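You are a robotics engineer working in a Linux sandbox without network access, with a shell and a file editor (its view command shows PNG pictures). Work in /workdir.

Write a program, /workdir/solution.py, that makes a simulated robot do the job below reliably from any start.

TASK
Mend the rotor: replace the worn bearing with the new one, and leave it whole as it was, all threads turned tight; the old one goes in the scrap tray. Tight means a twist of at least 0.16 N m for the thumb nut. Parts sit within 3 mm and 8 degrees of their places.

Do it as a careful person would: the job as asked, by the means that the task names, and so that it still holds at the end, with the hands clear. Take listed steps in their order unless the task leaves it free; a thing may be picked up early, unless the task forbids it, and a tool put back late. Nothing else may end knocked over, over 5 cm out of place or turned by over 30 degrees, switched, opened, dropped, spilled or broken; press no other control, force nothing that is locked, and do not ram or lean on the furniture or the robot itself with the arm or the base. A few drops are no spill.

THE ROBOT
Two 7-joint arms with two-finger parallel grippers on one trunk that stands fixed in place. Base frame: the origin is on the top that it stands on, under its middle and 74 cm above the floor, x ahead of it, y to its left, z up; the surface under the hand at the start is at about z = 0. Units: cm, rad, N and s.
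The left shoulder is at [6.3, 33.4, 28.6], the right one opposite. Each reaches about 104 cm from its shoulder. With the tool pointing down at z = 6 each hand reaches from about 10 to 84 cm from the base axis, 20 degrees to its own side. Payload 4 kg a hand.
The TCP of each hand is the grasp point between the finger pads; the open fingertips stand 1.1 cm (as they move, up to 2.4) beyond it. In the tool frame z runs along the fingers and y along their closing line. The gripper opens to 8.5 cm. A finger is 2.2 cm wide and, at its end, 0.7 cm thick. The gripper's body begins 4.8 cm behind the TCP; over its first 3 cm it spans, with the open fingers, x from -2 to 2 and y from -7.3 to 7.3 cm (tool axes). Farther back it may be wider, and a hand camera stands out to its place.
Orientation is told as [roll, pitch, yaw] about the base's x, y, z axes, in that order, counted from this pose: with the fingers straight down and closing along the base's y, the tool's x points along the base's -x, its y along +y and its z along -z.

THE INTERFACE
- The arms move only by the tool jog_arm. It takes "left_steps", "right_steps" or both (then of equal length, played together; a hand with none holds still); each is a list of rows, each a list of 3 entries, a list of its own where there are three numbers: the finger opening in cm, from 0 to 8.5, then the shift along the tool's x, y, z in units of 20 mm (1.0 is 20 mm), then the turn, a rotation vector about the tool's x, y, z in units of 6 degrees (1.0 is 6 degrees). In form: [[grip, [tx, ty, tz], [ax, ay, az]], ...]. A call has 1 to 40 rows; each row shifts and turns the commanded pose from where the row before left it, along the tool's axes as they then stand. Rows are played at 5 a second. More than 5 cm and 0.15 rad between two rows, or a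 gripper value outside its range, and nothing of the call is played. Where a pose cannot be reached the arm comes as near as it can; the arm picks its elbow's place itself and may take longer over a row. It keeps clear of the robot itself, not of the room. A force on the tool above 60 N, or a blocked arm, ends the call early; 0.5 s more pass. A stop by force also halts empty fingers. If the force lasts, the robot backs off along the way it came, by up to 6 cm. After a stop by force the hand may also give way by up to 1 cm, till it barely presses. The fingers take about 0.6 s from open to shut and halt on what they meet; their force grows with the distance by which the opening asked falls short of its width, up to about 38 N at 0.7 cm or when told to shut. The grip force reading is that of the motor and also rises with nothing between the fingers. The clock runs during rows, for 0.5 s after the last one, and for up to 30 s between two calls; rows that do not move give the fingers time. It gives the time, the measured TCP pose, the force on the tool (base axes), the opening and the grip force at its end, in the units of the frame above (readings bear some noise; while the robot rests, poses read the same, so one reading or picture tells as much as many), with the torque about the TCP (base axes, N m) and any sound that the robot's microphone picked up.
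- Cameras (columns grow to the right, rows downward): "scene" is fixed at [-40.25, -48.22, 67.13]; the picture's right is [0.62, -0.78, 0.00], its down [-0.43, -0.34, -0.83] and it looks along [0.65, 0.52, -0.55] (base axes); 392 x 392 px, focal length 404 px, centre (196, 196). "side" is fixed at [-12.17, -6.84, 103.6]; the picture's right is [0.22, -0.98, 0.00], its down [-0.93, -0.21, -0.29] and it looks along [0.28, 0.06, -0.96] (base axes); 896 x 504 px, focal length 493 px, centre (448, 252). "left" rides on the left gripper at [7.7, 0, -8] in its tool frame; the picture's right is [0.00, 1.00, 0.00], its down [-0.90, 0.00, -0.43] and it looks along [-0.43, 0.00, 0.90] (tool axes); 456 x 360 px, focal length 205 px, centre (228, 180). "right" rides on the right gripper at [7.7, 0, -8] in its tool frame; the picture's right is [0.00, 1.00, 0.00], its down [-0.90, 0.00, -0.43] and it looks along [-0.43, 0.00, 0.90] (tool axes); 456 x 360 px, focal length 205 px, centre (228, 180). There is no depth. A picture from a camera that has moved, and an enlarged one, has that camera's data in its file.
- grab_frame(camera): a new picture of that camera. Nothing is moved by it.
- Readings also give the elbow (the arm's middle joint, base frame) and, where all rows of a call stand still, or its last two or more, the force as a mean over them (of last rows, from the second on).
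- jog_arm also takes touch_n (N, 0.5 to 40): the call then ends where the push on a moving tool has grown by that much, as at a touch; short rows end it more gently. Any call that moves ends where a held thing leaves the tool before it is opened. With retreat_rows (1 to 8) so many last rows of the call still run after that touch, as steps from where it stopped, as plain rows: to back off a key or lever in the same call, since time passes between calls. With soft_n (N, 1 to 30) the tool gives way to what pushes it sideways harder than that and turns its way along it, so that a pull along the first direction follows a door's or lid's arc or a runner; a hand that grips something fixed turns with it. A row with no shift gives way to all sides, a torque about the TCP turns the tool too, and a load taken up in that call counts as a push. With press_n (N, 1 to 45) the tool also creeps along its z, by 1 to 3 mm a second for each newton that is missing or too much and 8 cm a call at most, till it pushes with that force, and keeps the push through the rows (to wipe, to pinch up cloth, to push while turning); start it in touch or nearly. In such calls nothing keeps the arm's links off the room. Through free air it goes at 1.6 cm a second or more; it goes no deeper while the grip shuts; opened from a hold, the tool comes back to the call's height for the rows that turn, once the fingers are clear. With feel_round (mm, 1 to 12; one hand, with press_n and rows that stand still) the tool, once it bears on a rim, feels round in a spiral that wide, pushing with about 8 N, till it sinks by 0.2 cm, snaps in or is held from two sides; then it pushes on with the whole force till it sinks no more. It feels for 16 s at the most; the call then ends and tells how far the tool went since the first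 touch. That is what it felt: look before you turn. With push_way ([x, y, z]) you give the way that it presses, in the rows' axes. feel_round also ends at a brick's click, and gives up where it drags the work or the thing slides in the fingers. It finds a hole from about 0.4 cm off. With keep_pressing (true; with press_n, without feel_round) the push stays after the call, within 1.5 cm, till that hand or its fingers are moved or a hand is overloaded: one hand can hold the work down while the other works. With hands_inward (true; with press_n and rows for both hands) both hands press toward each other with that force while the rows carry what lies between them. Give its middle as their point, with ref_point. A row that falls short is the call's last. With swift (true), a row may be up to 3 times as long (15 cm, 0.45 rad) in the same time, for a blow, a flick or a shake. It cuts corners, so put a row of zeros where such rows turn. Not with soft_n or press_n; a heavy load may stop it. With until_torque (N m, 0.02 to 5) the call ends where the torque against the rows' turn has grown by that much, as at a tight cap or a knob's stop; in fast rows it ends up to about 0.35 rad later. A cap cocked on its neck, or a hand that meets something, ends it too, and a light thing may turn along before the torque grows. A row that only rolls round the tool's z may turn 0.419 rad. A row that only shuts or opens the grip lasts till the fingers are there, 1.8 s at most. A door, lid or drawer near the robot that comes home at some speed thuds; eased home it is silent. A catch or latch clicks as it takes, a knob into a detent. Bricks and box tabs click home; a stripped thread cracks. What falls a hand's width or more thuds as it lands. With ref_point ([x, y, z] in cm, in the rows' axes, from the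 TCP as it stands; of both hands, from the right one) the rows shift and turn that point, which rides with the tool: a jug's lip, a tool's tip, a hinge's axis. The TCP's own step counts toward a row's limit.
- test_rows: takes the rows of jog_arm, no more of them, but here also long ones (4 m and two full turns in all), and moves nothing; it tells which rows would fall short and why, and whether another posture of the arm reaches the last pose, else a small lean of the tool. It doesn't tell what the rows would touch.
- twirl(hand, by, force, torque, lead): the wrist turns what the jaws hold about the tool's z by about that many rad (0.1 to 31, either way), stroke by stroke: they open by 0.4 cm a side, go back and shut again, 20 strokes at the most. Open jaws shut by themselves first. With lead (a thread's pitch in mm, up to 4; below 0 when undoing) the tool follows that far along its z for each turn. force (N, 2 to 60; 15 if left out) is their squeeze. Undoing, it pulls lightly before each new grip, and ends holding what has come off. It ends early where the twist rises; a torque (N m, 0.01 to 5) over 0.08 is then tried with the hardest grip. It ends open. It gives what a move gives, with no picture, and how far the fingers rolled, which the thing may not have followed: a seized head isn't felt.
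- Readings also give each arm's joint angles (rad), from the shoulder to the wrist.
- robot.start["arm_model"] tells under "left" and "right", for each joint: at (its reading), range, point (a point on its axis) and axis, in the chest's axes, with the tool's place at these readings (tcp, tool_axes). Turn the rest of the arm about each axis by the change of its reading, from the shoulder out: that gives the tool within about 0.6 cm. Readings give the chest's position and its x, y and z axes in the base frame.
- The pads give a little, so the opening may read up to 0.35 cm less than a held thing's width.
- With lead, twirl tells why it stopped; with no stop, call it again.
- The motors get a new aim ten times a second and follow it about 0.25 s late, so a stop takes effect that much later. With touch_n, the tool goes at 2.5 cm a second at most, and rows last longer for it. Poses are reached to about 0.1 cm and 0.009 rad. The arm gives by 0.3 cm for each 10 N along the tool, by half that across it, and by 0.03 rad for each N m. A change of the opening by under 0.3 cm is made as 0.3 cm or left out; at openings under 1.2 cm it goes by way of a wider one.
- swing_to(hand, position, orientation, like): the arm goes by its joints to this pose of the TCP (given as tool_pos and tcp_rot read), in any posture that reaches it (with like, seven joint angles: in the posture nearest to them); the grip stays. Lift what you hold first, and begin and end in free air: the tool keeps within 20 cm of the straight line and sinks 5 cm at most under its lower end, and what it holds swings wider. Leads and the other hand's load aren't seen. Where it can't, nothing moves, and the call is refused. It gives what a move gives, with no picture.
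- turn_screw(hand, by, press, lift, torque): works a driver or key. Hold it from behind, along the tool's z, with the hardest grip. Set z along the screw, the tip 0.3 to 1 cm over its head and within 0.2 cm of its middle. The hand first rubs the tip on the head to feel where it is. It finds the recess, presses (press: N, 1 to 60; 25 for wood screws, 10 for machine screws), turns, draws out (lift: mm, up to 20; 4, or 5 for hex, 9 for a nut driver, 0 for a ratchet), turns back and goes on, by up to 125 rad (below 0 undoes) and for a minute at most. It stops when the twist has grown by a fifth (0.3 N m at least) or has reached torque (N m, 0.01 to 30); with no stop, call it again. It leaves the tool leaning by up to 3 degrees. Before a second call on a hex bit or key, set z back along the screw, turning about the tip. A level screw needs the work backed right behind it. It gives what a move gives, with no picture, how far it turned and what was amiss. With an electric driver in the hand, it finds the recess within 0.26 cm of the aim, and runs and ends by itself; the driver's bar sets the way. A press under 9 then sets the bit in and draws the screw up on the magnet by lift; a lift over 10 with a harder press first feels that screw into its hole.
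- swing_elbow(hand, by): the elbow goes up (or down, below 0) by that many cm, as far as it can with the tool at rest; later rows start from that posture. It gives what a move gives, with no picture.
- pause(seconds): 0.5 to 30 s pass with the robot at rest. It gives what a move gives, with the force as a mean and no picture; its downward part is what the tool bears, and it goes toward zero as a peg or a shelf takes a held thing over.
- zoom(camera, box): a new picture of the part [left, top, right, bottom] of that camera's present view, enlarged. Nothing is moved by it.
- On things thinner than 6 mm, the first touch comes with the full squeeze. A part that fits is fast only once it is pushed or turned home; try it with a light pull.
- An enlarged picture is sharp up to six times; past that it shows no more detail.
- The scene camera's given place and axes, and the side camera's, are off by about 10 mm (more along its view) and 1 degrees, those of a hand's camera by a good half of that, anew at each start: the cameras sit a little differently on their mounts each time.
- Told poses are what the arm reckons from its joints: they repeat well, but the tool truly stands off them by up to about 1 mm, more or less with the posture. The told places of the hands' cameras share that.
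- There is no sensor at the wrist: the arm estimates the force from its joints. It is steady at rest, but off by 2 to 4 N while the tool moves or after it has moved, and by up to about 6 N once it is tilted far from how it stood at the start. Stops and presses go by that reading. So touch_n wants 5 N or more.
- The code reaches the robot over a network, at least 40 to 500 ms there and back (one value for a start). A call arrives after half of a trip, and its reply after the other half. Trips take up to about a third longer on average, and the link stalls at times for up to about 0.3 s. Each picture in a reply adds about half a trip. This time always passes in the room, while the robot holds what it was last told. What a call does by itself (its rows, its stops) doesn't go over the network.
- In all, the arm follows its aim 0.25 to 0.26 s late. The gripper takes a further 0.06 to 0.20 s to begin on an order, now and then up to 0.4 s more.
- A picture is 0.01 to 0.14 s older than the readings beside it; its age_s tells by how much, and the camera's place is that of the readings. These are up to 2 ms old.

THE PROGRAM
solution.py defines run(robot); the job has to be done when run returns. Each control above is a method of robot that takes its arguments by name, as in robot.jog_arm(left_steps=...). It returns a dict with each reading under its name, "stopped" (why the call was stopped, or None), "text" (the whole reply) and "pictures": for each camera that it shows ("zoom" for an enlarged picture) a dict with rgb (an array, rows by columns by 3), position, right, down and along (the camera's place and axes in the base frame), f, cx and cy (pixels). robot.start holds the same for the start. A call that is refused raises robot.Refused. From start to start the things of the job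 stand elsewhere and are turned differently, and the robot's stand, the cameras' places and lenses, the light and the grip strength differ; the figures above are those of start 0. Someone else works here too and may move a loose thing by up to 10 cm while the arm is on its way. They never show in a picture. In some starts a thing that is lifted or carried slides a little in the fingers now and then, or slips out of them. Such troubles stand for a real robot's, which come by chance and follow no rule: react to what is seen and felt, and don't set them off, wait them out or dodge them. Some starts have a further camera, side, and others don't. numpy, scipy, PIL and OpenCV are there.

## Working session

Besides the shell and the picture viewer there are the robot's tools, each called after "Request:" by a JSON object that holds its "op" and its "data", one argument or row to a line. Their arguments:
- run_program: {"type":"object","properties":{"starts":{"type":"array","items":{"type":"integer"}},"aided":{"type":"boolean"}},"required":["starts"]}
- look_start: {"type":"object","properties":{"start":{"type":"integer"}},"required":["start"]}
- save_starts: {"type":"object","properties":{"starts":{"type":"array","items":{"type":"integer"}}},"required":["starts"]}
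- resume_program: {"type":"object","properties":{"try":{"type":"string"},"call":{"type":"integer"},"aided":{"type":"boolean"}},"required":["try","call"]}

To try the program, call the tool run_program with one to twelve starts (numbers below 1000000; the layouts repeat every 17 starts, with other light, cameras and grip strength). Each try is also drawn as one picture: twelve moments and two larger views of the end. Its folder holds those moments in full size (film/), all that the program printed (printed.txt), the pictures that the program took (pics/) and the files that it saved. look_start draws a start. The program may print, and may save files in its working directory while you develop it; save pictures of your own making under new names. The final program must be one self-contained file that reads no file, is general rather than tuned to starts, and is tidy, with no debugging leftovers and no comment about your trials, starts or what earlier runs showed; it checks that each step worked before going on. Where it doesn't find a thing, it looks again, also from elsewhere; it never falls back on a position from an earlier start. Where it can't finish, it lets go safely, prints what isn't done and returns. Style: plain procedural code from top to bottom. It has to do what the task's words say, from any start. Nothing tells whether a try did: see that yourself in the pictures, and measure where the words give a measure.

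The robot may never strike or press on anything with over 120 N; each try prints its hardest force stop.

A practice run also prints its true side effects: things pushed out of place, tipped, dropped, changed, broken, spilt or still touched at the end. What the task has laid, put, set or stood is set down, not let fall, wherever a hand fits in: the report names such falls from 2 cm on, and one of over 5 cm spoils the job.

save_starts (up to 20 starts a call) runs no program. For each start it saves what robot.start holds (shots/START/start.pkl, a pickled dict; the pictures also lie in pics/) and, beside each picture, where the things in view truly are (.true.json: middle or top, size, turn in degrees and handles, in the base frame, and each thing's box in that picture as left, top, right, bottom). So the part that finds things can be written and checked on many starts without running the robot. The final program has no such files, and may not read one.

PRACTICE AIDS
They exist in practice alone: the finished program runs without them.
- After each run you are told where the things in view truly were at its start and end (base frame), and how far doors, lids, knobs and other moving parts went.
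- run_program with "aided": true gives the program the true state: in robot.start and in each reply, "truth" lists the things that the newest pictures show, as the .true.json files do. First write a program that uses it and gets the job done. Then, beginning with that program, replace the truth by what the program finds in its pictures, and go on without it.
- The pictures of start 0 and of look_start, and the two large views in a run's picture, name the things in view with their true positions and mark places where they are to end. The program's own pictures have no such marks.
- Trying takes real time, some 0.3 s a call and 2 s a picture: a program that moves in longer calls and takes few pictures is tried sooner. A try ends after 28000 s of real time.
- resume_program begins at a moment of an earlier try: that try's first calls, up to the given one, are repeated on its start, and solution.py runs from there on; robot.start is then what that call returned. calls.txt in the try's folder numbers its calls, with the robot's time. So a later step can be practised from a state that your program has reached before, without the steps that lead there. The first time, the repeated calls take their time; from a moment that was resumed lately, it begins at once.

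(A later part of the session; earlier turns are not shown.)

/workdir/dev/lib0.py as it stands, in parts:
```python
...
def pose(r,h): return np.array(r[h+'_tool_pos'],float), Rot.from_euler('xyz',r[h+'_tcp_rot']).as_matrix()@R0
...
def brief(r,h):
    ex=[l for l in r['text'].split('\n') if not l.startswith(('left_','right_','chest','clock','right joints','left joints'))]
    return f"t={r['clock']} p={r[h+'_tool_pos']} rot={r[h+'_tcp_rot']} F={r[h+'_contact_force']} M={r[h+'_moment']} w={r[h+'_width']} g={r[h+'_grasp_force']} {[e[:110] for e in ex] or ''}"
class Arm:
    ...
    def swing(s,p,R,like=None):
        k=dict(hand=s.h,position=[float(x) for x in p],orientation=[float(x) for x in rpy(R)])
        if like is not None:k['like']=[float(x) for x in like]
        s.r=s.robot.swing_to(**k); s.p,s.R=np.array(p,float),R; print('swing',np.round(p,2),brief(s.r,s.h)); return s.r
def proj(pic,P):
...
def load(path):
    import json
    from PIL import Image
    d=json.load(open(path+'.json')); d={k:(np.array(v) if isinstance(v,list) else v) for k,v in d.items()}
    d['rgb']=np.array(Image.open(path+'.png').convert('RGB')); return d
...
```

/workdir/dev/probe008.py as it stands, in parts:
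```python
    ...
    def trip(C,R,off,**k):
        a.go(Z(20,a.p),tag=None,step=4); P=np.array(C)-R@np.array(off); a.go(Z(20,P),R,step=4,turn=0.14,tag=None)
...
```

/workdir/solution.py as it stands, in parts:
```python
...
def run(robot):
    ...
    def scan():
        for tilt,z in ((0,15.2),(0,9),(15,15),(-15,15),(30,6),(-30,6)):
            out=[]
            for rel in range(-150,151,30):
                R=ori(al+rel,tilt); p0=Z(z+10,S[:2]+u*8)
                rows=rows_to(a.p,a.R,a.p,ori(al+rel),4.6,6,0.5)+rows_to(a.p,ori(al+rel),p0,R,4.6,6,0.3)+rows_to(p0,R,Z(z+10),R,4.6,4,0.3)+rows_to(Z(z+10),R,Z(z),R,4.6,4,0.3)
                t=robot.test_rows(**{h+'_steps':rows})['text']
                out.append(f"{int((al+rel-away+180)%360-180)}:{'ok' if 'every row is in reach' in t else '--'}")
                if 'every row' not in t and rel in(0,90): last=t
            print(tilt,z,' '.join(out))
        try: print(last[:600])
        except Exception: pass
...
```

```bash
mkdir -p /workdir/src; cd /workdir/src; cat > a_head.py <<'E'
"""Mend the spray rotor: take it apart, swap the worn bearing for the new one and build it up again.

One hand does the work while the other arm stands tall out of the way. Lengths are in cm, angles in degrees.
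A part's place is the middle of its top face. The hand's yaw is the direction in which its camera stands out,
and its tilt is how far it leans that way.
"""
from types import SimpleNamespace

import cv2
import numpy as np
from scipy import ndimage, optimize, signal, spatial
from scipy.spatial.transform import Rotation

NUT, RINSE, RING, SPACER, WASH = "thumb nut", "rinse arm", "slide ring", "spacer", "wash arm"
WORN, NEW, TRAY = "worn bearing", "new bearing", "scrap tray"
STACK = [NUT, RINSE, RING, SPACER, WASH]

# Ways to hold a part: (dislike, tilt of the hand, how far the hub is from the pads toward the camera,
# yaw of the hand against a spray arm). A bearing sits so low that the palm has to lean past the spindle.
ROUND_HOLDS = [(0, 0, 0, 0), (2, -30, 0, 0), (3, -40, 0, 0), (5, 30, 0, 0)]
BEARING_HOLDS = [(0, -30, 0, 0), (1, -40, 0, 0), (4, 33, 0, 0)]
RINSE_HOLDS = [(0, 0, 0, 0), (1.5, 0, 0, 22), (1.5, 0, 0, -22), (2, -30, 0, 0), (3, -30, 0, 22), (3, -30, 0, -22),
               (4, -40, 0, 22), (4, -40, 0, -22), (5, -30, 3.5, 0), (6, -40, 3.5, 0)]
WASH_HOLDS = [(0, 0, 3.8, 0), (1, 0, 4.8, 0), (2, 0, -3.8, 0), (2, -30, 3.8, 0), (3, -40, 3.8, 0), (4, -30, 5.0, 0),
              (5, -40, 5.0, 0)]

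# top: height of the top face on the spindle; rims: radii of the two edges on that face; bite: how far below it
# the fingertips go; reach and girth: half the length and width of a spray arm.
PARTS = {
    name: SimpleNamespace(top=top, height=height, radius=radius, rims=np.array(rims), bite=bite, reach=reach,
                          girth=girth, colour=colour, holds=holds)
    for name, top, height, radius, rims, bite, reach, girth, colour, holds in [
        (NUT, 13.9, 1.7, 1.7, (1.65, 0.6), 1.4, 0, 0, "green", ROUND_HOLDS),
        (RINSE, 12.1, 2.0, 1.7, (1.67, 0.92), 1.55, 13.5, 0.7, None, RINSE_HOLDS),
        (RING, 10.1, 0.8, 2.0, (1.97, 0.89), 0.68, 0, 0, None, ROUND_HOLDS),
        (SPACER, 9.3, 2.0, 1.35, (1.31, 0.9), 1.4, 0, 0, None, ROUND_HOLDS),
        (WASH, 7.3, 2.6, 2.4, (2.38, 0.93), 2.15, 15.8, 1.65, None, WASH_HOLDS),
        (WORN, 4.7, 1.2, 2.1, (2.08, 0.9), 1.08, 0, 0, "brown", BEARING_HOLDS),
        (NEW, 4.7, 1.2, 2.1, (2.08, 0.9), 1.08, 0, 0, "blue", BEARING_HOLDS)]}
SPINDLE_TOP = 13.9
PITCH = 0.15
TRAY_HALF, TRAY_FLOOR, TRAY_RIM = np.array([5.7, 4.2]), 0.4, 2.6
HUES = {"green": (110, 170), "blue": (200, 245), "red": (-18, 14), "brown": (14, 48)}

TRAVEL_HEIGHT = 18.5  # of a carried part's top face: its underside clears the spindle
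UPPER_ARM, FOREARM, HAND_LENGTH, SHOULDER_HEIGHT = 42.1, 31.4, 30.95, 28.6
MAST_FOOT, MAST_HEAD = np.array([0.0, 0.0, 10.0]), np.array([-19.0, 0.0, 84.0])
MAP_HALF, MAP_STEP = 60, 0.5
UNFIT = 50  # the cost from which a pose is out of the question
UP = np.array([0.0, 0.0, 1.0])


class Stuck(Exception):
    """The job cannot go on."""


class Slipped(Exception):
    """The held part has left the fingers."""


# ---------------------------------------------------------------- geometry

def heading(yaw):
    """The level unit vector(s) of that yaw."""
    angle = np.radians(yaw)
    return np.stack([np.cos(angle), np.sin(angle), np.zeros_like(angle)], -1)


def bearing_of(vector):
    return np.degrees(np.arctan2(vector[..., 1], vector[..., 0]))


def wrapped(angle, period=360):
    return (angle + period / 2) % period - period / 2


def attitude(yaw, tilt=0):
    """The tool's axes, as the columns of a matrix, for one or many yaws and tilts."""
    yaw, tilt = np.broadcast_arrays(yaw, np.radians(tilt)[..., None][..., 0])
    ahead, cos, sin = heading(yaw), np.cos(tilt)[..., None], np.sin(tilt)[..., None]
    return np.stack([ahead * cos - UP * sin, heading(yaw - 90), -ahead * sin - UP * cos], -1)


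def yaw_and_tilt(axes):
    yaw = bearing_of(axes[:, 1]) + 90
    return yaw, np.degrees(np.arctan2(-axes[:, 2] @ heading(yaw), -axes[2, 2]))


def at_height(point, height):
    return np.array([point[0], point[1], height], float)


def fingertip(opening):
    """How far the fingertips stand beyond the TCP."""
    return 5.715 * np.sqrt(1 - (opening / 11.43 - 0.103) ** 2) - 3.285


def make_hold(name, dislike, tilt, along, skew):
    """A way to hold a part, with the part's place in the tool frame."""
    part = PARTS[name]
    width = 2 * (part.girth if along else part.radius)
    axes, sine = attitude(0, tilt), np.sin(np.radians(tilt))
    tcp = np.array([-sine, 0, 1.1 * abs(sine) - part.bite]) - fingertip(width) * axes[:, 2]
    return SimpleNamespace(name=name, dislike=dislike, tilt=tilt, along=along, skew=skew, width=width,
                           offset=axes.T @ (np.array([along, 0, 0]) - tcp))


def holds_of(name):
    ends = (0, 180) if PARTS[name].reach else (0,)
    return [make_hold(name, dislike, tilt, along, skew + end)
            for dislike, tilt, along, skew in PARTS[name].holds for end in ends]


def hold_pose(hold, face, yaw):
    """The pose(s) of the tool that put the held part's top face there."""
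    axes = attitude(yaw, hold.tilt)
    return face - axes @ hold.offset, axes


E
cat > b_see.py <<'E'
# ---------------------------------------------------------------- pictures

def make_view(job, picture, camera):
    """A picture in neutral colours, with its camera's pose as it is told."""
    rgb = picture["rgb"].astype(np.float32)
    if camera not in job.white:
        lit = rgb[(rgb.min(-1) > 25) & (rgb.max(-1) < 245)]
        job.white[camera] = np.median(lit.mean(1, keepdims=True) / lit, 0).astype(np.float32)
    return SimpleNamespace(rgb=rgb * job.white[camera], camera=camera, origin=np.array(picture["position"], float),
                           axes=np.column_stack([picture["right"], picture["down"], picture["along"]]),
                           f=picture["f"], centre=np.array([picture["cx"], picture["cy"]], float))


def camera_pose(job, view):
    """The camera's pose, set right by what is known of how it sits on its mount."""
    fault = job.mount_fault.get(view.camera, np.zeros(6))
    return view.origin + view.axes @ fault[:3], view.axes @ Rotation.from_rotvec(fault[3:]).as_matrix()


def project(job, view, points):
    origin, axes = camera_pose(job, view)
    local = (points - origin) @ axes
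    return view.centre + view.f * local[..., :2] / np.maximum(local[..., 2:], 1e-3)


def back_project(job, view, pixels, height):
    origin, axes = camera_pose(job, view)
    rays = (pixels - view.centre) / view.f @ axes[:, :2].T + axes[:, 2]
    return origin + rays * (height - origin[2]) / np.minimum(rays[..., 2:], -1e-3)


def sample(job, view, image, points):
    """The image's values at a two-dimensional array of points; zero out of view."""
    pixels = np.clip(project(job, view, points) - 0.5, -9, 9999).astype(np.float32)
    return cv2.remap(image, pixels[..., 0], pixels[..., 1], cv2.INTER_LINEAR)


def level_grid(middle, half, step):
    ticks = np.arange(-round(half / step), round(half / step) + 1) * step
    x, y = np.meshgrid(ticks, ticks)
    return middle + np.stack([x, y, 0 * x], -1)


def grab(job, camera=None):
    camera = camera or job.hand
    return make_view(job, job.robot.grab_frame(camera=camera)["pictures"][camera], camera)


def close_up(job, point, half):
    """An enlarged picture of the hand's camera that spans so many cm to each side of the point."""
    lens = job.lenses[job.hand]
    local = (job.axes.T @ (point - job.pos) - lens.origin) @ lens.axes
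    middle = lens.centre + lens.f * local[:2] / local[2]
    span = lens.f * (half + 0.8) * np.linalg.norm(local) / local[2] ** 2
    box = np.r_[np.maximum(middle - span, 0), np.minimum(middle + span, 2 * lens.centre)]
    if min(box[2:] - box[:2]) < 20:
        return grab(job)
    return make_view(job, job.robot.zoom(camera=job.hand, box=[int(v) for v in box])["pictures"]["zoom"], job.hand)


def coloured(rgb, colour):
    hue, saturation, value = np.moveaxis(cv2.cvtColor(rgb / 255, cv2.COLOR_RGB2HSV), -1, 0)
    low, high = HUES[colour]
    pale = 0.5 if colour in ("red", "blue") else 0.25
    return ((hue - low) % 360 < high - low) & (saturation > pale) & (value * saturation > 0.06)


def colour_spots(job, view, name):
    """(doubt, place) of the patches that have the thing's colour and size and aren't printed on paper."""
    part = PARTS.get(name, SimpleNamespace(colour="red", radius=5.5, height=TRAY_RIM))
    top = part.top if name == NUT else part.height
    depth = 1.0 if name == NUT else part.height
    mask = coloured(view.rgb, part.colour)
    grey = view.rgb.mean(-1)
    patches, _ = ndimage.label(ndimage.binary_dilation(mask, iterations=2))
    spots = []
    for index in np.nonzero(np.bincount(patches[mask], minlength=1) >= 12)[0]:
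        patch = mask & (patches == index)
        middle = np.argwhere(patch).mean(0)[::-1] + 0.5
        place = at_height(back_project(job, view, middle, top - depth / 2), top)
        if np.hypot(*place[:2]) > 75:
            continue
        rim = place + part.radius * heading(np.arange(0, 360, 20))
        outline = project(job, view, np.vstack([rim, rim - depth * UP])).astype(np.float32)
        size = patch.sum() / (0.9 * cv2.contourArea(cv2.convexHull(outline)))
        away = ndimage.distance_transform_edt(~patch) / np.ptp(outline[:, 0])
        around = grey[(away > 0.2) & (away < (0.4 if name == TRAY else 1.2))]
        paper = np.mean(around > 1.25 * view.rgb[patch].max(1).mean())
        if 0.25 < size < 1.6 and paper < 0.7:
            spots.append((abs(np.log(size)) + 1.5 * paper, place))
    return sorted(spots, key=lambda spot: spot[0])


def slopes(image):
    """Gradients of the three colours' logarithms, as complex numbers."""
    logs = np.log(image + 15)
    return sum(unit * ndimage.gaussian_filter(logs, (1.2, 1.2, 0), order=order)
               for unit, order in ((1, (0, 1, 0)), (1j, (1, 0, 0))))


def find_face(job, view, name, guess, search):
    """The middle of the part's top face, from its two round edges, within so many cm of the guess; or None."""
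    part = PARTS[name]
    step = max(0.025, 0.5 * np.linalg.norm(guess - view.origin) / view.f)
    size = int(part.rims[0] / step) + 6
    grid = level_grid(guess, search + size * step, step)
    image = sample(job, view, view.rgb, grid)
    slope = slopes(image)
    edges = (slope ** 2).sum(-1)
    edges /= abs(edges) + 0.015 ** 2
    spokes = level_grid(np.zeros(3), size * step, step) @ [1, 1j, 0] + 1e-9
    fits = []
    for rim in part.rims:
        ring = np.exp(-0.5 * ((abs(spokes) - rim) / (1.6 * step)) ** 2)
        fits.append(signal.fftconvolve(edges, ring / ring.sum() * spokes.conj() / spokes, "valid").real)
    face = (abs(spokes) > part.rims[1]) & (abs(spokes) < part.rims[0])
    tint = coloured(image, part.colour) if part.colour else ~sum(coloured(image, c) for c in HUES).astype(bool)
    tinted = signal.fftconvolve(tint, face / face.sum(), "valid") > 0.6
    score = np.sqrt(np.maximum(fits[0], 0) * np.maximum(fits[1], 0)) * tinted
    if score.max() < 0.4:
        return None
    row, column = np.unravel_index(score.argmax(), score.shape)
    middle, scale = np.array([column + size, row + size], float), 1.0
    rays = heading(np.arange(0, 360, 5))[:, :2]
    for window in (5, 3):
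        shifts, terms, misses = np.linspace(-window, window, 31), [], []
        for rim in part.rims / step:
            probes = (middle + rays[:, None] * (scale * rim + shifts)[:, None]).astype(np.float32)
            across = sum(cv2.remap(np.float32(values), probes[..., 0], probes[..., 1], cv2.INTER_LINEAR)
                         * rays[:, axis, None, None] for axis, values in enumerate((slope.real, slope.imag)))
            strength = np.linalg.norm(across, axis=-1)
            peak = strength.argmax(1)
            seen = (peak > 0) & (peak < 30) & (strength.max(1) > 0.012)
            terms.append(np.column_stack([rays, np.full(len(rays), rim)])[seen])
            misses.append(shifts[peak][seen])
        terms, misses = np.vstack(terms), np.concatenate(misses)
        change = optimize.least_squares(lambda x: terms @ x - misses, np.zeros(3), loss="cauchy", f_scale=0.7).x
        middle, scale = middle + change[:2], scale + change[2]
    return grid[0, 0] + step * np.append(middle, 0)


def arm_yaw(job, views, name, face, guess=0, span=90):
    """The yaw at which a spray arm with its hub there stands out best from what is beside it."""
    part = PARTS[name]
    yaws = guess + np.arange(-span - 4, span + 4.1, 0.5)
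    stations = np.linspace(4, part.reach - 1.2, 18)
    girth = part.girth - (0.025 * (stations - 4) if name == WASH else 0 * stations)
    stations, girth = np.r_[stations, -stations], np.r_[girth, girth]
    axis = face - UP * part.height / 2 + heading(yaws)[:, None] * stations[:, None]
    across = heading(yaws + 90)[:, None]
    score = np.zeros(len(yaws))
    for view in views:
        logs = np.log(view.rgb.mean(-1) + 15)
        for side in (-1, 1):
            inner, outer = (sample(job, view, logs, axis + side * across * (girth + shift)[:, None])
                            for shift in (-0.4, 0.45))
            score += np.where((inner > 0) & (outer > 0), np.clip(inner - outer, -0.3, 0.3), 0).sum(1)
        if name == RINSE:
            brass = cv2.GaussianBlur(np.float32(coloured(view.rgb, "brown")), (0, 0), 1)
            nozzles = face + heading(yaws)[:, None] * np.array([-11.5, -6.5, 6.5, 11.5])[:, None]
            score += 4 * sample(job, view, brass, nozzles).sum(1)
    return yaws[8:-8][ndimage.gaussian_filter1d(score, 2)[8:-8].argmax()]


def tray_outline(job, view, guess):
    """The tray's place and yaw, if its whole rim shows near the guess."""
    grid = level_grid(at_height(guess, TRAY_RIM), 20, 0.1)
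    red = ndimage.binary_opening(coloured(sample(job, view, view.rgb, grid), "red"), iterations=2)
    patches, _ = ndimage.label(ndimage.binary_dilation(red, iterations=16))
    if not red.any():
        return None
    points = grid[red & (patches == np.bincount(patches[red]).argmax())][:, :2]
    middle, sides, yaw = cv2.minAreaRect(points.astype(np.float32))
    if np.abs(np.sort(sides)[::-1] - 2 * TRAY_HALF).max() > 1.0:
        return None
    return SimpleNamespace(face=at_height(middle, TRAY_RIM), yaw=yaw + 90 * (sides[1] > sides[0]))


def bare_table(job, view):
    """The cells of the map that look like the bare table in a picture of the hand's camera."""
    grid = level_grid(at_height(job.spindle, 0), MAP_HALF, MAP_STEP)
    hidden = np.zeros(view.rgb.shape[:2], np.uint8)
    pole = np.column_stack([np.linspace(MAST_FOOT, MAST_HEAD, 60), np.full(60, 2.4)])
    origin, axes = camera_pose(job, view)
    fingers = hand_spheres(view.opening)
    fingers = np.column_stack([view.pos + fingers[:, :3] @ view.tool.T, fingers[:, 3] + 0.5])[fingers[:, 2] > -8]
    for *middle, radius in np.vstack([pole, fingers]):
        depth = (middle - origin) @ axes[:, 2]
        if depth > 0.5 * np.linalg.norm(middle - origin):
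            spot = project(job, view, np.array(middle))
            cv2.circle(hidden, (int(spot[0]), int(spot[1])), int(1.2 * view.f * radius / depth), 1, -1)
    shown = sample(job, view, 1 - np.float32(hidden), grid) > 0.99
    shown &= np.linalg.norm(grid - origin, axis=-1) < 1.8 * origin[2]
    image = sample(job, view, cv2.GaussianBlur(view.rgb, (0, 0), 1), grid) + 5
    near = shown & (np.linalg.norm(grid - at_height(origin, 0), axis=-1) < 30)
    tone = np.log(image / np.median(image[near], 0))
    return shown & (tone.mean(-1) < 0.5) & (np.ptp(tone, axis=-1) < 0.25)


def update_map(job):
    """From all views so far: how far each cell is from anything not seen as table, and from anything big."""
    grid = level_grid(at_height(job.spindle, 0), MAP_HALF, MAP_STEP)
    bare = np.any([bare_table(job, view) for view in job.overviews], 0)
    known = [(job.spindle, 17), (np.zeros(3), 9)] + [(place.face, 9) for place in [job.places.get(TRAY)] if place]
    unknown = ~bare
    for middle, radius in known:
        unknown &= np.linalg.norm((grid - middle)[..., :2], axis=-1) > radius
    big = ndimage.distance_transform_edt(ndimage.distance_transform_edt(unknown) * MAP_STEP < 3) * MAP_STEP - 3
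    job.bare_room = ndimage.distance_transform_edt(bare) * MAP_STEP
    job.big_room = big


def map_value(job, cells, points):
    index = (points[..., :2] - job.spindle[:2] + MAP_HALF) / MAP_STEP
    index = np.clip(np.round(index).astype(int), 0, len(cells) - 1)
    return cells[index[..., 1], index[..., 0]]


E
cat > /workdir/dev/t3.py <<'E'
import pickle,os,json,glob,time
exec(open('/workdir/src/a_head.py').read()); exec(open('/workdir/src/b_see.py').read())
for s in sorted(int(x) for x in os.listdir('/workdir/shots')):
    d=pickle.load(open(f'/workdir/shots/{s}/start.pkl','rb')); T={}
    for f in glob.glob(f'/workdir/shots/{s}/pics/*.true.json'):
        for t in json.load(open(f))['things']: T[t['name']]=np.array(t.get('centre',t.get('top')))
    job=SimpleNamespace(white={},mount_fault={}); out=f'{s:3d}'
    for name in (NUT,NEW,TRAY):
        out+=f' |{name[:5]}'
        for c,p in d['pictures'].items():
            v=make_view(job,p,c); sp=colour_spots(job,v,name)
            out+=''.join(f" {c[:2]}:{dd:.1f}/{'!!' if np.hypot(*(pl-T[name])[:2])>5 else ''}{np.hypot(*(pl-T[name])[:2]):.1f}" for dd,pl in sp)
    print(out)
E
time python3 /workdir/dev/t3.py
```

```text
  0 |thumb sc:0.4/1.7 si:0.3/0.8 |new b sc:0.1/0.7 ri:1.1/!!51.9 si:0.2/1.0 si:0.8/!!51.3 |scrap sc:0.1/3.0 le:0.3/0.5 si:0.3/0.7
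  1 |thumb sc:0.3/2.7 si:0.3/1.2 |new b sc:0.2/3.0 le:0.1/1.4 si:0.1/1.4 |scrap sc:0.2/3.4 si:0.4/0.7
  2 |thumb sc:0.4/2.5 si:0.3/0.8 |new b sc:0.6/2.3 ri:0.1/0.9 ri:1.0/!!63.7 le:0.1/0.3 si:0.2/0.8 |scrap sc:0.1/3.3 ri:0.0/1.3 le:0.2/0.6 si:0.3/0.7
  3 |thumb sc:0.4/2.0 si:0.9/1.7 |new b sc:0.0/1.6 ri:0.2/0.5 si:0.1/1.5 |scrap sc:0.2/1.7 si:0.3/2.1
  4 |thumb sc:0.4/2.6 si:0.3/1.2 |new b sc:0.1/2.5 ri:1.6/!!56.5 si:0.2/1.2 si:1.0/!!54.9 |scrap sc:0.2/3.3 le:0.3/1.6 si:0.3/1.5
  5 |thumb sc:0.3/0.7 si:0.3/0.7 |new b sc:0.2/0.8 sc:1.2/!!35.3 ri:0.2/0.6 ri:1.6/!!35.4 si:0.1/0.9 |scrap sc:0.2/1.0 ri:1.0/4.8 si:0.2/1.0
  6 |thumb sc:0.4/1.9 si:0.3/1.5 |new b sc:0.2/2.3 si:0.2/1.8 |scrap sc:0.2/2.4 si:0.6/1.3
  7 |thumb sc:0.4/3.0 si:0.3/0.3 |new b sc:0.1/2.8 ri:0.2/0.6 ri:1.2/!!32.7 si:0.1/0.5 si:0.8/!!32.4 |scrap sc:0.2/3.2 ri:0.3/1.5 le:0.0/0.1 si:0.3/0.2
  8 |thumb sc:0.3/1.7 si:0.3/0.1 |new b sc:0.1/2.0 sc:1.4/!!44.2 ri:0.0/1.1 ri:1.1/!!42.3 si:0.1/0.2 |scrap sc:0.3/2.2 si:0.5/0.2
  9 |thumb sc:0.2/1.9 si:0.2/0.8 |new b sc:0.2/2.0 si:0.4/0.9 si:0.5/!!67.6 si:1.2/!!78.7 |scrap sc:0.8/3.6 si:0.4/0.7
 10 |thumb sc:0.4/0.7 si:0.3/1.0 |new b sc:0.2/0.7 ri:0.2/0.3 ri:0.9/!!52.3 le:0.1/0.6 si:0.1/1.3 si:1.2/!!50.5 |scrap sc:0.2/1.0 ri:0.2/0.5 le:0.2/0.8 si:0.6/1.4
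 11 |thumb sc:0.4/1.5 si:0.3/0.3 |new b sc:0.1/1.8 ri:0.2/0.4 ri:0.7/!!45.6 le:0.1/0.4 si:0.1/0.5 si:0.5/!!45.2 |scrap ri:0.1/1.3 le:0.2/0.6 si:0.4/0.5
 12 |thumb sc:0.3/2.6 si:0.2/1.6 |new b sc:0.1/2.8 si:0.2/1.9 si:1.8/!!32.8 |scrap sc:0.1/3.7 ri:0.1/0.4 le:0.2/0.4 si:0.2/1.4
 13 |thumb sc:1.1/!!6.3 si:0.3/0.3 |new b sc:0.1/4.9 sc:0.5/!!37.6 ri:0.1/0.5 ri:1.4/!!36.8 si:0.1/0.5 si:0.6/!!37.0 |scrap sc:0.2/!!5.5 ri:0.2/0.4 le:0.2/0.2
 14 |thumb sc:0.4/2.4 si:0.3/1.7 |new b sc:0.5/2.7 ri:0.2/0.8 ri:1.3/!!46.2 si:0.2/1.9 si:1.1/!!44.8 |scrap sc:1.1/!!5.8 ri:1.1/4.0 le:0.2/0.6 si:0.2/1.8
 15 |thumb sc:0.4/1.1 si:0.2/1.1 |new b sc:0.2/1.1 ri:0.4/!!37.7 ri:0.5/1.4 si:0.1/1.2 si:0.5/!!36.2 |scrap sc:0.3/2.7 ri:0.2/0.6 le:0.2/1.1 si:0.8/2.4
 16 |thumb sc:0.6/3.6 si:0.3/1.1 |new b sc:0.2/3.4 sc:0.7/!!61.5 si:0.2/1.1 si:0.8/!!55.0 |scrap sc:0.3/4.3 si:0.2/1.0
 17 |thumb sc:0.4/0.5 si:0.3/0.9 |new b sc:0.2/0.9 ri:1.4/!!52.0 si:0.0/1.2 si:0.9/!!51.2 |scrap sc:0.2/0.3 le:0.2/0.6 si:0.3/0.9
 18 |thumb sc:0.5/2.7 si:0.2/0.6 |new b ri:0.0/0.9 ri:1.2/!!47.9 le:0.1/0.6 si:0.2/0.7 si:0.9/!!50.2 |scrap sc:0.9/!!6.6 si:0.2/0.6
 19 |thumb sc:0.5/2.5 si:0.3/1.1 |new b sc:1.3/4.2 ri:0.2/0.4 ri:1.0/!!64.3 le:0.1/0.7 si:0.2/1.2 si:1.2/!!63.9 |scrap sc:0.2/3.2 ri:0.1/1.6 le:0.2/0.8 si:0.2/1.2
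 20 |thumb sc:0.4/1.4 si:0.3/1.0 |new b sc:0.1/1.5 ri:0.2/1.3 le:1.2/1.0 si:1.0/2.2 |scrap sc:0.2/1.7 si:0.2/1.1
 21 |thumb sc:0.3/1.8 si:0.3/1.2 |new b sc:0.1/2.1 sc:0.6/!!53.5 ri:1.0/!!56.9 si:1.3/1.0 |scrap sc:0.4/1.8 si:0.3/2.0
 22 |thumb sc:0.3/1.8 si:0.3/0.7 |new b sc:0.1/2.0 sc:0.8/!!34.9 ri:0.3/0.6 ri:1.4/!!36.2 le:0.1/0.6 si:0.2/1.1 si:1.1/!!35.9 |scrap ri:0.7/4.2 le:0.2/0.4 si:0.2/0.8
 23 |thumb sc:0.3/0.9 si:0.3/0.5 |new b sc:0.2/1.0 sc:1.7/!!52.0 si:0.2/0.8 |scrap sc:0.3/1.1 si:1.3/!!5.7
 24 |thumb sc:0.4/1.9 si:0.2/0.2 |new b sc:0.1/2.2 ri:0.1/1.2 ri:1.0/!!32.1 le:0.1/0.7 si:0.1/0.1 si:1.5/!!30.8 |scrap sc:0.5/1.7 ri:0.1/1.2 le:0.2/0.5 si:0.2/0.3
 25 |thumb sc:0.2/2.9 si:0.3/1.9 |new b sc:0.1/3.7 ri:0.2/0.8 ri:1.4/!!42.7 si:1.0/2.4 |scrap sc:0.2/3.1 si:0.2/2.0
 26 |thumb sc:0.3/1.5 si:0.3/1.4 |new b sc:1.0/2.9 si:0.3/2.0 si:0.5/!!71.0 si:1.1/!!83.3 |scrap sc:0.4/2.0 si:0.6/1.5
 27 |thumb sc:0.4/2.9 si:0.3/0.9 |new b sc:0.5/2.4 si:0.1/1.2 |scrap sc:0.2/3.3 ri:0.5/2.3 le:0.1/0.7 si:0.5/1.4
 28 |thumb si:0.3/1.0 |new b sc:0.3/!!7.9 ri:0.1/1.0 ri:1.0/!!43.8 le:0.2/0.1 si:0.1/0.9 si:0.8/!!45.0 |scrap le:0.2/0.5 si:0.2/1.4
 29 |thumb sc:0.4/0.8 si:0.3/1.7 |new b sc:0.1/0.7 si:0.1/1.8 si:2.1/!!33.4 |scrap sc:0.4/1.2 ri:0.2/0.7 le:0.2/0.7 si:0.3/1.4
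 30 |thumb sc:0.3/2.5 si:0.3/0.8 |new b sc:0.3/3.2 sc:0.7/!!36.8 ri:0.1/1.4 ri:1.2/!!36.2 si:0.1/0.9 |scrap sc:0.9/3.0 ri:0.2/0.8 le:0.3/1.2 si:0.2/0.8
 31 |thumb sc:0.4/1.4 si:0.2/0.3 |new b sc:1.3/2.4 ri:1.4/0.6 ri:1.4/!!45.6 si:0.2/0.4 si:0.5/!!46.3 |scrap sc:0.2/2.0 ri:0.7/3.9 le:0.0/0.9 si:0.2/0.5
 32 |thumb sc:0.4/1.1 si:0.3/1.2 |new b sc:0.1/1.2 sc:0.6/!!38.0 ri:0.4/1.4 ri:0.7/!!35.0 si:0.1/1.4 si:0.7/!!44.8 si:1.1/!!35.6 |scrap sc:0.3/2.6 ri:0.4/2.2 le:1.0/1.5 si:0.4/1.4
 33 |thumb sc:0.5/3.0 si:0.3/0.5 |new b sc:0.1/2.3 sc:1.2/!!54.5 si:0.2/0.6 si:0.5/!!56.5 si:0.8/!!69.2 |scrap si:0.3/0.5
 37 |thumb sc:0.4/1.4 si:0.4/0.5 |new b sc:0.1/1.8 ri:0.2/0.8 si:0.1/1.3 |scrap sc:0.2/1.6 ri:0.2/0.3 si:0.2/0.5
 40 |thumb sc:0.3/1.9 si:0.6/0.7 |new b sc:0.2/2.0 si:0.1/0.6 |scrap sc:0.2/2.4 si:0.6/0.7
 46 |thumb sc:0.4/2.3 si:0.3/1.0 |new b sc:0.2/3.1 si:0.0/1.1 |scrap sc:1.4/2.8 ri:0.2/0.5 le:0.2/0.6 si:0.3/1.3
real	0m18.783s
user	0m17.432s
sys	0m1.247s
```

```bash
cd /workdir/src; python3 - <<'E'
s=open('a_head.py').read()
s=s.replace('''TRAVEL_HEIGHT = 18.5  # of a carried part's top face: its underside clears the spindle
''','''TRAVEL_HEIGHT = 19.5  # of the TCP: whatever it carries clears the spindle
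FINGER_GAP = 1.3  # how much wider than a part the fingers open
''').replace('WORN, NEW, TRAY = "worn bearing", "new bearing", "scrap tray"','WORN, NEW, TRAY, ROTOR = "worn bearing", "new bearing", "scrap tray", "rotor"')
s=s.replace("np.broadcast_arrays(yaw, np.radians(tilt)[..., None][..., 0])","np.broadcast_arrays(yaw, np.radians(tilt))").replace('bearing_of','azimuth')
s=s.replace("UNFIT = 50 ","ALL_YAWS = np.arange(0.0, 360, 15)\nUNFIT = 50 ")
open('a_head.py','w').write(s)
E
cat > c_plan.py <<'E'
# ---------------------------------------------------------------- room for the hand

def hand_spheres(opening):
    """Spheres (x, y, z, radius) in the tool frame that fill out the hand and the wrist."""
    tip, half = fingertip(opening), opening / 2
    spheres = [(0, 0, -9.5, 3.9), (0, 0, -13, 4.2), (8.3, 0, -9.3, 1.9), (5.5, 0, -10.5, 1.3), (-4.2, 0, -10, 2.2)]
    spheres += [(0, 0, z, 4.8) for z in (-17.5, -22, -26.5, -31)]
    for side in (-1, 1):
        spheres += [(x, side * (half + 0.35), tip - back, 0.6) for x in (-0.55, 0.55) for back in (0.6, 1.7, 2.8)]
        spheres += [(0, side * (half + 1.2), tip - 4.5, 1.6), (0, side * min(half + 2.0, 5.3), -4.8, 2.0),
                    (0, side * 3.2, -7.3, 2.3), (6, side * 2.6, -16, 2.1)]
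    return np.array(spheres)


def part_spheres(name, yaw):
    """Spheres that fill out a part, from the middle of its top face."""
    part = PARTS[name]
    spheres = [(0, 0, -part.height / 2, part.radius)]
    if part.reach:
        radius = max(part.girth - 0.3, 0.9)
        spheres += [(*(heading(yaw) * along - UP * part.height / 2), radius)
                    for along in np.linspace(radius - part.reach, part.reach - radius, 12)]
    return np.array(spheres)


def obstacles(job, skip):
    """All that is known to stand around, as upright slabs with round ends: (end, end, radius, foot, top)."""
    slabs = [((0, 0), (0, 0), 5.3, 0, 8.5), ((-9.3, 0), (4.3, 0), 2.8, 8.5, 10.5)]
    for hand, base in job.bases.items():
        slabs += [(base, base, 4.8, 0, 17), (base, base, 5.4, 17, 34 if hand == job.hand else 45)]
    if ROTOR not in skip and job.spindle is not None:
        slabs += [(job.spindle, job.spindle, radius, 0, top) for radius, top in ((7, 1), (3, 3.5), (0.8, SPINDLE_TOP))]
    for name, place in [*job.places.items(), *job.spots.items()]:
        if name in skip or (ROTOR in skip and on_spindle(job, place)):
            continue
        if name == TRAY:
            along, across = heading(place.yaw) * TRAY_HALF[0], heading(place.yaw + 90) * TRAY_HALF[1]
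            corners = place.face + np.array([along + across, along - across, -along - across, across - along])
            slabs += [(corners[index - 1], corners[index], 0.4, 0, TRAY_RIM) for index in range(4)]
        else:
            part, top = PARTS[name], place.face[2]
            arm = heading(place.yaw) * max(part.reach - part.girth, 0)
            slabs += [(place.face, place.face, part.radius, top - part.height, top),
                      (place.face - arm, place.face + arm, part.girth, top - part.height, top)]
    return slabs


def on_spindle(job, place):
    return np.linalg.norm((place.face - job.spindle)[:2]) < 0.7


def gaps(job, points, skip, from_above=False):
    """The points' distances to the nearest obstacle; from above, heights don't count."""
    flat, height = points[..., 0] + 1j * points[..., 1], points[..., 2]
    mast = MAST_HEAD - MAST_FOOT
    share = np.clip((points - MAST_FOOT) @ mast / (mast @ mast), 0, 1)
    nearest = np.linalg.norm(points - MAST_FOOT - share[..., None] * mast, axis=-1) - 1.9
    for first, last, radius, foot, top in obstacles(job, skip):
        first, line = complex(*first[:2]), complex(*last[:2]) - complex(*first[:2])
        share = np.clip(((flat - first) / line).real, 0, 1) if line else 0
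        beside = abs(flat - first - share * line) - radius
        over = np.full_like(beside, -99) if from_above else np.maximum(height - top, foot - height)
        nearest = np.minimum(nearest, np.where((beside > 0) & (over > 0), np.hypot(beside, over),
                                               np.maximum(beside, over)))
    return nearest


def wrist_azimuth(job, pos, axes):
    return azimuth(pos - HAND_LENGTH * axes[..., 2] - job.bases[job.hand])


def pose_costs(job, pos, axes, opening, hold=None, skip=()):
    """How bad each of many poses is, by its room and by how near the arm comes to its limits, elbow up."""
    shoulder = at_height(job.bases[job.hand], SHOULDER_HEIGHT)
    wrist = pos - HAND_LENGTH * axes[:, :, 2]
    span, facing = np.linalg.norm(wrist - shoulder, axis=1), wrist_azimuth(job, pos, axes)
    rise = np.arcsin((wrist[:, 2] - shoulder[2]) / span) + np.arccos(
        np.clip((UPPER_ARM ** 2 + span ** 2 - FOREARM ** 2) / (2 * UPPER_ARM * span), -1, 1))
    elbow = shoulder + UPPER_ARM * (heading(facing) * np.cos(rise)[:, None] + UP * np.sin(rise)[:, None])
    bend = np.degrees(np.arccos(np.clip(((wrist - elbow) * axes[:, :, 2]).sum(1) / FOREARM, -1, 1)))
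    roll = abs(wrapped(azimuth(axes[:, :, 1]) + 90 - facing))

    spheres = hand_spheres(opening)
    if hold:
        load = part_spheres(hold.name, -hold.skew)
        load[:, :3] = hold.offset + load[:, :3] @ attitude(0, hold.tilt)
        spheres = np.vstack([spheres, load])
    forearm = wrist[:, None] + (elbow - wrist)[:, None] * np.array([0.2, 0.4, 0.6, 0.8, 1.0])[:, None]
    points = np.hstack([pos[:, None] + spheres[:, :3] @ axes.transpose(0, 2, 1), forearm])
    radii = np.append(spheres[:, 3], np.full(5, 4.5))
    room = (gaps(job, points, skip) - radii).min(1)

    cost = np.maximum(3 - room, 0) ** 2 / 3
    cost += np.maximum(np.maximum(28 - span, span - 67), 0) / 2 + np.maximum(roll - 140, 0) / 15
    cost += UNFIT * ((room < 0.15) | (span < 24.8) | (span > 72.3) | (roll > 169) | (bend > 114) | (abs(facing) > 165))
    if job.big_room is not None:
        beside = np.where(points[..., 2] - radii < 29, map_value(job, job.big_room, points) - radii, 99).min(1)
        cost += np.minimum(np.maximum(4 - beside, 0) ** 2 / 2, 30)
    return cost


def site_costs(job, hold, face, yaws, skip, loaded=False):
    """How bad it is to work on a part at that place with each of the yaws, coming from straight above."""
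    pos, axes = hold_pose(hold, face, yaws)
    heights = (pos[:, 2], (2 * pos[:, 2] + TRAVEL_HEIGHT) / 3, np.full(len(pos), TRAVEL_HEIGHT))
    return np.max([pose_costs(job, np.column_stack([pos[:, :2], height]), axes, hold.width + FINGER_GAP,
                              hold if loaded else None, skip) for height in heights], 0)


def turns_to(job, pos, axes):
    """By how much the yaw has to change to get to the pose(s) without passing the wrist's stop."""
    yaw, facing = yaw_and_tilt(job.axes)[0], wrist_azimuth(job, job.pos, job.axes)
    joint = np.degrees(reading(job, "joint angles")[6]) * job.senses[job.hand]
    roll = joint + wrapped(yaw - facing - joint)
    new_facing = wrist_azimuth(job, pos, axes)
    return new_facing - facing + wrapped(azimuth(axes[..., 1]) + 90 - new_facing) - roll


def find_route(job, pos, axes, then=()):
    """A clear way to the pose, as a list of poses, that the arm can follow and go on from; or None."""
    start = np.r_[job.pos, yaw_and_tilt(job.axes)]
    end = np.r_[pos, start[3] + turns_to(job, pos, axes), yaw_and_tilt(axes)[1]]
    share = np.linspace(0, 1, 25)
    bulges = [np.zeros(3)] + [size * heading(yaw) for size in (7, 14, 22) for yaw in range(0, 360, 45)]
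    timings = [share, np.clip(2 * share, 0, 1), np.clip(2 * share - 1, 0, 1), np.clip(2 * share - 0.5, 0, 1)]
    routes = []
    for timing in timings:
        for bulge in bulges:
            route = start + (end - start) * np.column_stack([share, share, share, timing, timing])
            route[:, :3] += bulge * np.minimum(1.3 * np.sin(np.pi * share), 1)[:, None]
            steps = np.diff(route, axis=0)
            rows = np.maximum(np.linalg.norm(steps[:, :3], axis=1) / 4, np.linalg.norm(steps[:, 3:], axis=1) / 7.8)
            routes.append((route, np.r_[0, np.cumsum(rows + 1e-6)]))
    states = np.vstack([route for route, _ in routes])
    costs = pose_costs(job, states[:, :3], attitude(states[:, 3], states[:, 4]), job.held.width if job.held else 5.5,
                       job.held).reshape(len(routes), -1)
    worst = costs.max(1) - costs[:, [0, -1]].max(1)
    ranks = worst + 2 * costs.mean(1) + 0.08 * np.array([rows[-1] for _, rows in routes])
    for index in [index for index in np.argsort(ranks) if worst[index] < 20][:2]:
        route, rows = routes[index]
        marks = np.linspace(0, rows[-1], int(rows[-1]) + 2)[1:]
        poses = [(state[:3], attitude(*state[3:]))
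                 for state in np.column_stack([np.interp(marks, rows, column) for column in route.T])]
        if in_reach(job, poses[::-3][::-1] + list(then)):
            return poses
    return None


# ---------------------------------------------------------------- moving

def reading(job, name):
    return np.array(job.reply[f"{job.hand}_{name}"], float)


def read_pose(job):
    job.pos = reading(job, "tool_pos")
    job.axes = Rotation.from_euler("xyz", reading(job, "tcp_rot")).as_matrix() @ attitude(180)


def rows_through(job, poses, step, turn):
    """Rows that lead the tool through the poses, each at most so long (cm) and turning so much (rad)."""
    pos, axes, rows = job.pos, job.axes, []
    for next_pos, next_axes in poses:
        spin = Rotation.from_matrix(axes.T @ next_axes).as_rotvec()
        count = int(max(np.linalg.norm(next_pos - pos) / step, np.linalg.norm(spin) / turn)) + 1
        for _ in range(count):
            rows.append([float(job.opening), (axes.T @ (next_pos - pos) / count / 2).tolist(),
                         (np.degrees(spin) / count / 6).tolist()])
            axes = axes @ Rotation.from_rotvec(spin / count).as_matrix()
        pos = next_pos
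    return rows


def in_reach(job, poses):
    rows = rows_through(job, poses, 15, 0.6)
    return "every row is in reach" in job.robot.test_rows(**{f"{job.hand}_steps": rows[:40]})["text"]


def move(job, poses, step=4.5, turn=0.145, still=0, **guards):
    """Lead the tool through the poses; tells whether it got to the end."""
    rows = rows_through(job, poses, step, turn) + [[float(job.opening), [0, 0, 0], [0, 0, 0]]] * still
    job.pos, job.axes = poses[-1]
    for first in range(0, len(rows), 40):
        job.reply = job.robot.jog_arm(**{f"{job.hand}_steps": rows[first:first + 40]}, **guards)
        arrived = not job.reply["stopped"] and "out of reach" not in job.reply["text"]
        if not arrived:
            read_pose(job)
            break
    if job.held and reading(job, "width") < job.held.width - 0.6:
        raise Slipped
    return arrived


def shift(job, by, **options):
    return move(job, [(job.pos + by, job.axes)], **options)


def set_fingers(job, opening):
    job.opening = opening
    shift(job, 0)


def rise(job):
    if job.pos[2] < TRAVEL_HEIGHT - 0.3:
        top = at_height(job.pos, TRAVEL_HEIGHT)
        move(job, [(at_height(job.pos, min(job.pos[2] + 1.5, top[2])), job.axes), (top, job.axes)], step=3.0)


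def lower(job, height):
    """Feel the way down to where the TCP should come to rest; tells how far above that it is held up."""
    push = 7
    for _ in range(6):
        before = job.pos[2]
        near = before < height + 0.75
        goal = at_height(job.pos, height - 0.6 if near else height + 0.5)
        if move(job, [(goal, job.axes)], step=0.13 if near else 0.5, touch_n=push - 2 * near):
            if near:
                break
        elif job.pos[2] < height + 0.2 or (push > 7 and job.pos[2] > before - 0.2):
            break
        else:
            push = 12
    return job.pos[2] - height


def go_to_best(job, pos, axes, costs, drop=0.0, hover=0.0, tries=10):
    """Travel to the best of the poses from which the tool can also sink by drop, and sink until hover is left."""
    rise(job)
    drop = np.broadcast_to(drop, len(pos))
    for index in np.argsort(costs + abs(turns_to(job, pos, axes)) / 150)[:tries]:
        if costs[index] >= UNFIT:
            break
        route = find_route(job, pos[index], axes[index], [(pos[index] - drop[index] * UP, axes[index])])
        if route and hover is None:
            return index
        if route and move(job, route + [(pos[index] - max(drop[index] - hover, 0) * UP, axes[index])], still=1):
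            read_pose(job)
            return index
    return None


def approach(job, hold, face, yaws, skip, hover=None):
    """Go over a place with the best of the yaws and tell it, or None. Without hover, only try it out."""
    yaws = np.atleast_1d(yaws)
    pos, axes = hold_pose(hold, face, yaws)
    above = np.column_stack([pos[:, :2], np.full(len(pos), TRAVEL_HEIGHT)])
    costs = site_costs(job, hold, face, yaws, skip, loaded=bool(job.held) and ROTOR not in skip)
    index = go_to_best(job, above, axes, costs, TRAVEL_HEIGHT - pos[:, 2], hover)
    return None if index is None else yaws[index]


def look_down(job, point, height=24, yaws=ALL_YAWS, back=3):
    """A wide picture from over the point, with the TCP that far back from it; or None if the hand can't get there."""
    tilts = [job.held.tilt] if job.held else [0, -25]
    asides = [np.zeros(3)] + [size * heading(yaw) for size in (7, 14) for yaw in range(0, 360, 60)]
    choices = [(at_height(point - back * heading(yaw) + aside, height), attitude(yaw, tilt),
                0.3 * np.linalg.norm(aside) + abs(tilt) / 15) for yaw in yaws for tilt in tilts for aside in asides]
    pos, axes, dislike = (np.array(column) for column in zip(*choices))
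    if go_to_best(job, pos, axes, dislike + pose_costs(job, pos, axes, 5.5, job.held)) is None:
        return None
    view = grab(job)
    view.pos, view.tool, view.opening = job.pos, job.axes, reading(job, "width")
    return view


def stand_aside(job, hand):
    """Stretch the idle arm up over its base, leaning away from the rotor if that is close by."""
    use_hand(job, hand)
    base = job.bases[hand]
    facing = azimuth(job.spindle - base)
    start, roll = wrist_azimuth(job, job.pos, job.axes), yaw_and_tilt(job.axes)[0]
    swivel = Rotation.from_euler("zyz", [-facing, -75, facing], degrees=True).as_matrix()
    axes = swivel @ attitude(roll + facing - start)
    wrist = job.pos - HAND_LENGTH * job.axes[:, 2]
    goal = at_height(base + 16 * heading(facing), 97)
    blend = spatial.transform.Slerp([0, 1], Rotation.from_matrix([job.axes, axes]))
    poses = []
    for share in np.linspace(0.1, 1, 10):
        tool = blend(share).as_matrix()
        poses.append((wrist + share * (goal - wrist) + HAND_LENGTH * tool[:, 2], tool))
    move(job, poses)
    if np.linalg.norm(job.spindle - base) < 14:
        joints = reading(job, "joint angles")
        roll = np.degrees(joints[6]) * job.senses[hand]
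        axes = attitude(facing, -90) @ Rotation.from_euler("z", -roll, degrees=True).as_matrix()
        like = [np.radians(facing) * job.senses[hand], -0.44, 0, 0.52, 0, 1.49, joints[6]]
        try:
            job.reply = job.robot.swing_to(
                hand=hand, position=at_height(base + 15.6 * heading(facing), 98).tolist(), like=[float(v) for v in like],
                orientation=Rotation.from_matrix(axes @ attitude(180).T).as_euler("xyz").tolist())
        except job.robot.Refused:
            print("The idle arm stays upright.")


def use_hand(job, hand):
    job.hand = hand
    job.opening = min(float(reading(job, "width")), 8.5)
    read_pose(job)


E
cat > d_job.py <<'E'
# ---------------------------------------------------------------- finding things and planning

def best_spots(job, views, name):
    spots = [(doubt + (0 if job.spindle is None else np.linalg.norm(place - job.spindle) / 60), place)
             for view in views for doubt, place in colour_spots(job, view, name)]
    return [place for doubt, place in sorted(spots, key=lambda spot: spot[0]) if doubt < 1.9]


def search_views(job, middle):
    """Pictures from the fixed cameras, then from the hand at one point after another round the middle."""
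    for camera in job.fixed_cameras:
        yield grab(job, camera)
    for aside in [np.zeros(3)] + [20 * heading(yaw) for yaw in (0, 60, 120, -60, -120)]:
        view = look_down(job, middle + aside, 34)
        if view:
            yield view


def find_rotor(job, views):
    spots = best_spots(job, views, NUT)
    if not spots:
        shift(job, max(38 - job.pos[2], 0) * UP)
        spots = next(filter(None, (best_spots(job, [view], NUT) for view in search_views(job, 20 * heading(0)))), None)
    if not spots:
        raise Stuck("the rotor's nut is nowhere to be seen")
    job.spindle = at_height(spots[0], 0)


def choose_hand(job, views):
    """The hand that gets best at the spindle and at the things on the table."""
    seat = at_height(job.spindle, 0)
    sites = [(NUT, seat + PARTS[NUT].top * UP), (WORN, seat + PARTS[WORN].top * UP)]
    sites += [(NEW, spots[0]) for spots in (best_spots(job, views, name) for name in (NEW, TRAY)) if spots]
    totals = {}
    for job.hand in job.bases:
        totals[job.hand] = sum(
            weight * min(hold.dislike + np.sort(site_costs(job, hold, face, ALL_YAWS, [ROTOR]))[:4].mean()
                         for hold in holds_of(name)) for weight, (name, face) in zip((2, 2, 1, 1), sites))
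        totals[job.hand] += np.linalg.norm(seat - job.bases[job.hand]) / 100
    return min(totals, key=totals.get)


def fit_camera(job, sightings):
    """Fit the spindle's place and the way the hand's camera sits to the pixels at which the nut was seen."""
    def misses(x):
        job.mount_fault[job.hand] = x[:6]
        nut = np.append(x[6:], SPINDLE_TOP)
        seen = [(project(job, view, nut) - pixel) / view.f * np.linalg.norm(nut - view.origin) / 0.04
                for view, pixel in sightings]
        return np.concatenate(seen + [x[:3] / 0.6, x[3:6] / 0.01])

    fit = optimize.least_squares(misses, np.r_[np.zeros(6), job.spindle[:2]], loss="soft_l1", f_scale=2)
    job.mount_fault[job.hand], job.spindle = fit.x[:6], np.append(fit.x[6:], 0)


def sight_nut(job, sightings, search):
    face = at_height(job.spindle, SPINDLE_TOP)
    view = close_up(job, face, search + 2)
    face = find_face(job, view, NUT, face, search)
    if face is not None:
        sightings.append((view, project(job, view, face)))
        fit_camera(job, sightings)


def survey(job):
    """Look at the rotor from all round, first from high up, then from close by."""
    facing = azimuth(job.spindle - job.bases[job.hand])
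    side = np.sign(reading(job, "joint angles")[6] * job.senses[job.hand]) or 1
    sectors = [facing + side * middle + np.array([0, -15, 15]) for middle in (120, 0, -120)]
    sightings = []
    job.opening = 6.0
    shift(job, max(36 - job.pos[2], 0) * UP)
    for yaws in sectors:
        view = look_down(job, job.spindle, 36, yaws, back=0)
        if view is None:
            continue
        job.overviews.append(view)
        spots = best_spots(job, [view], NUT)
        if spots and not sightings:
            job.spindle = at_height(spots[0], 0)
        sight_nut(job, sightings, 1.5)
    if not sightings:
        raise Stuck("the nut isn't where it seemed to be")
    for yaws in sectors[::-1]:
        for hold in holds_of(NUT):
            face = at_height(job.spindle, SPINDLE_TOP)
            if approach(job, hold, face + 2.5 * UP, np.r_[yaws, yaws[0] - 30, yaws[0] + 30], [ROTOR], 0) is not None:
                sight_nut(job, sightings, 1.0)
                break
    if len(sightings) < 3:
        raise Stuck("the nut can't be seen from enough sides")
    for name in STACK + [WORN]:
        face = at_height(job.spindle, PARTS[name].top)
        yaw = arm_yaw(job, job.overviews, name, face) if PARTS[name].reach else 0
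        job.places[name], job.seats[name] = SimpleNamespace(face=face, yaw=yaw), SimpleNamespace(face=face, yaw=yaw)
    job.seats[NEW] = job.seats[WORN]


def recognise(job, view, name, guess, search):
    """The place of a thing that lies within so many cm of the guess in a picture of the hand's camera, or None."""
    if name == TRAY:
        return tray_outline(job, view, guess)
    face = find_face(job, view, name, at_height(guess, PARTS[name].height), search)
    if face is None:
        return None
    yaw = arm_yaw(job, [view], name, face, job.spots[name].yaw) if PARTS[name].reach else 0
    return SimpleNamespace(face=face, yaw=yaw)


def locate(job, name, guesses):
    """Find a thing on the table: over each guess first, then wherever any camera shows it."""
    def over(guess):
        for back in (12, 16) if job.held else (3, 9):
            view = look_down(job, guess, back=back, yaws=yaw_and_tilt(job.axes)[0] + ALL_YAWS[(back in (9, 16)) * 4:])
            place = view and recognise(job, view, name, guess, 13)
            if view and not job.held:
                job.overviews.append(view)
            if place:
                job.places[name] = place
                return True
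        return False

    job.places.pop(name, None)
    if any(over(guess) for guess in guesses[:2]):
        return
    for view in search_views(job, guesses[0] if guesses else job.spindle):
        if name == TRAY or PARTS[name].colour:
            guesses = best_spots(job, [view], name)
        else:
            place = view.camera == job.hand and recognise(job, view, name, job.pos, 22)
            guesses = [place.face] if place else []
        if any(over(guess) for guess in guesses[:1]):
            return
    raise Stuck(f"the {name} is nowhere to be seen")


def yaws_for(hold, place):
    return np.array([place.yaw + hold.skew]) if PARTS[hold.name].reach else ALL_YAWS


def tray_place(job):
    return SimpleNamespace(face=at_height(job.places[TRAY].face, TRAY_FLOOR + PARTS[WORN].height), yaw=0)


def choose_hold(job, name):
    """The best way to hold a part that works at the spindle and, for a bearing, at the other end of its trip."""
    sites = [(job.seats[name], [ROTOR])] + {WORN: [(tray_place(job), [])], NEW: [(job.places[NEW], [NEW])]}.get(name, [])
    rated = [(hold.dislike + sum(site_costs(job, hold, place.face, yaws_for(hold, place), skip).min()
                                 for place, skip in sites), hold) for hold in holds_of(name)]
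    for _, hold in sorted(rated, key=lambda pair: pair[0]):
        if all(approach(job, hold, place.face, yaws_for(hold, place), skip) is not None for place, skip in sites):
            return hold
    raise Stuck(f"the hand can't get at the {name}")


def choose_strokes(job):
    """The way to hold the nut and the range of yaws through which the hand can turn it."""
    face, best = job.seats[NUT].face, (0, None)
    for hold in holds_of(NUT):
        yaws = azimuth(job.spindle - job.bases[job.hand]) + np.arange(-180, 181, 10)
        costs = site_costs(job, hold, face, yaws, [ROTOR])
        runs, count = ndimage.label(costs < 6)
        if not count:
            continue
        run = yaws[runs == np.bincount(runs[runs > 0]).argmax()]
        middle = approach(job, hold, face, run[len(run) // 4:len(run) - len(run) // 4:2], [ROTOR])
        if middle is None:
            continue
        pos, axes = hold_pose(hold, face, middle)
        route = find_route(job, at_height(pos, TRAVEL_HEIGHT), axes)[::-4][::-1] + [(pos, axes)]
        ends = []
        for end in (run[0], run[-1]):
            while abs(end - middle) > 5 and not in_reach(
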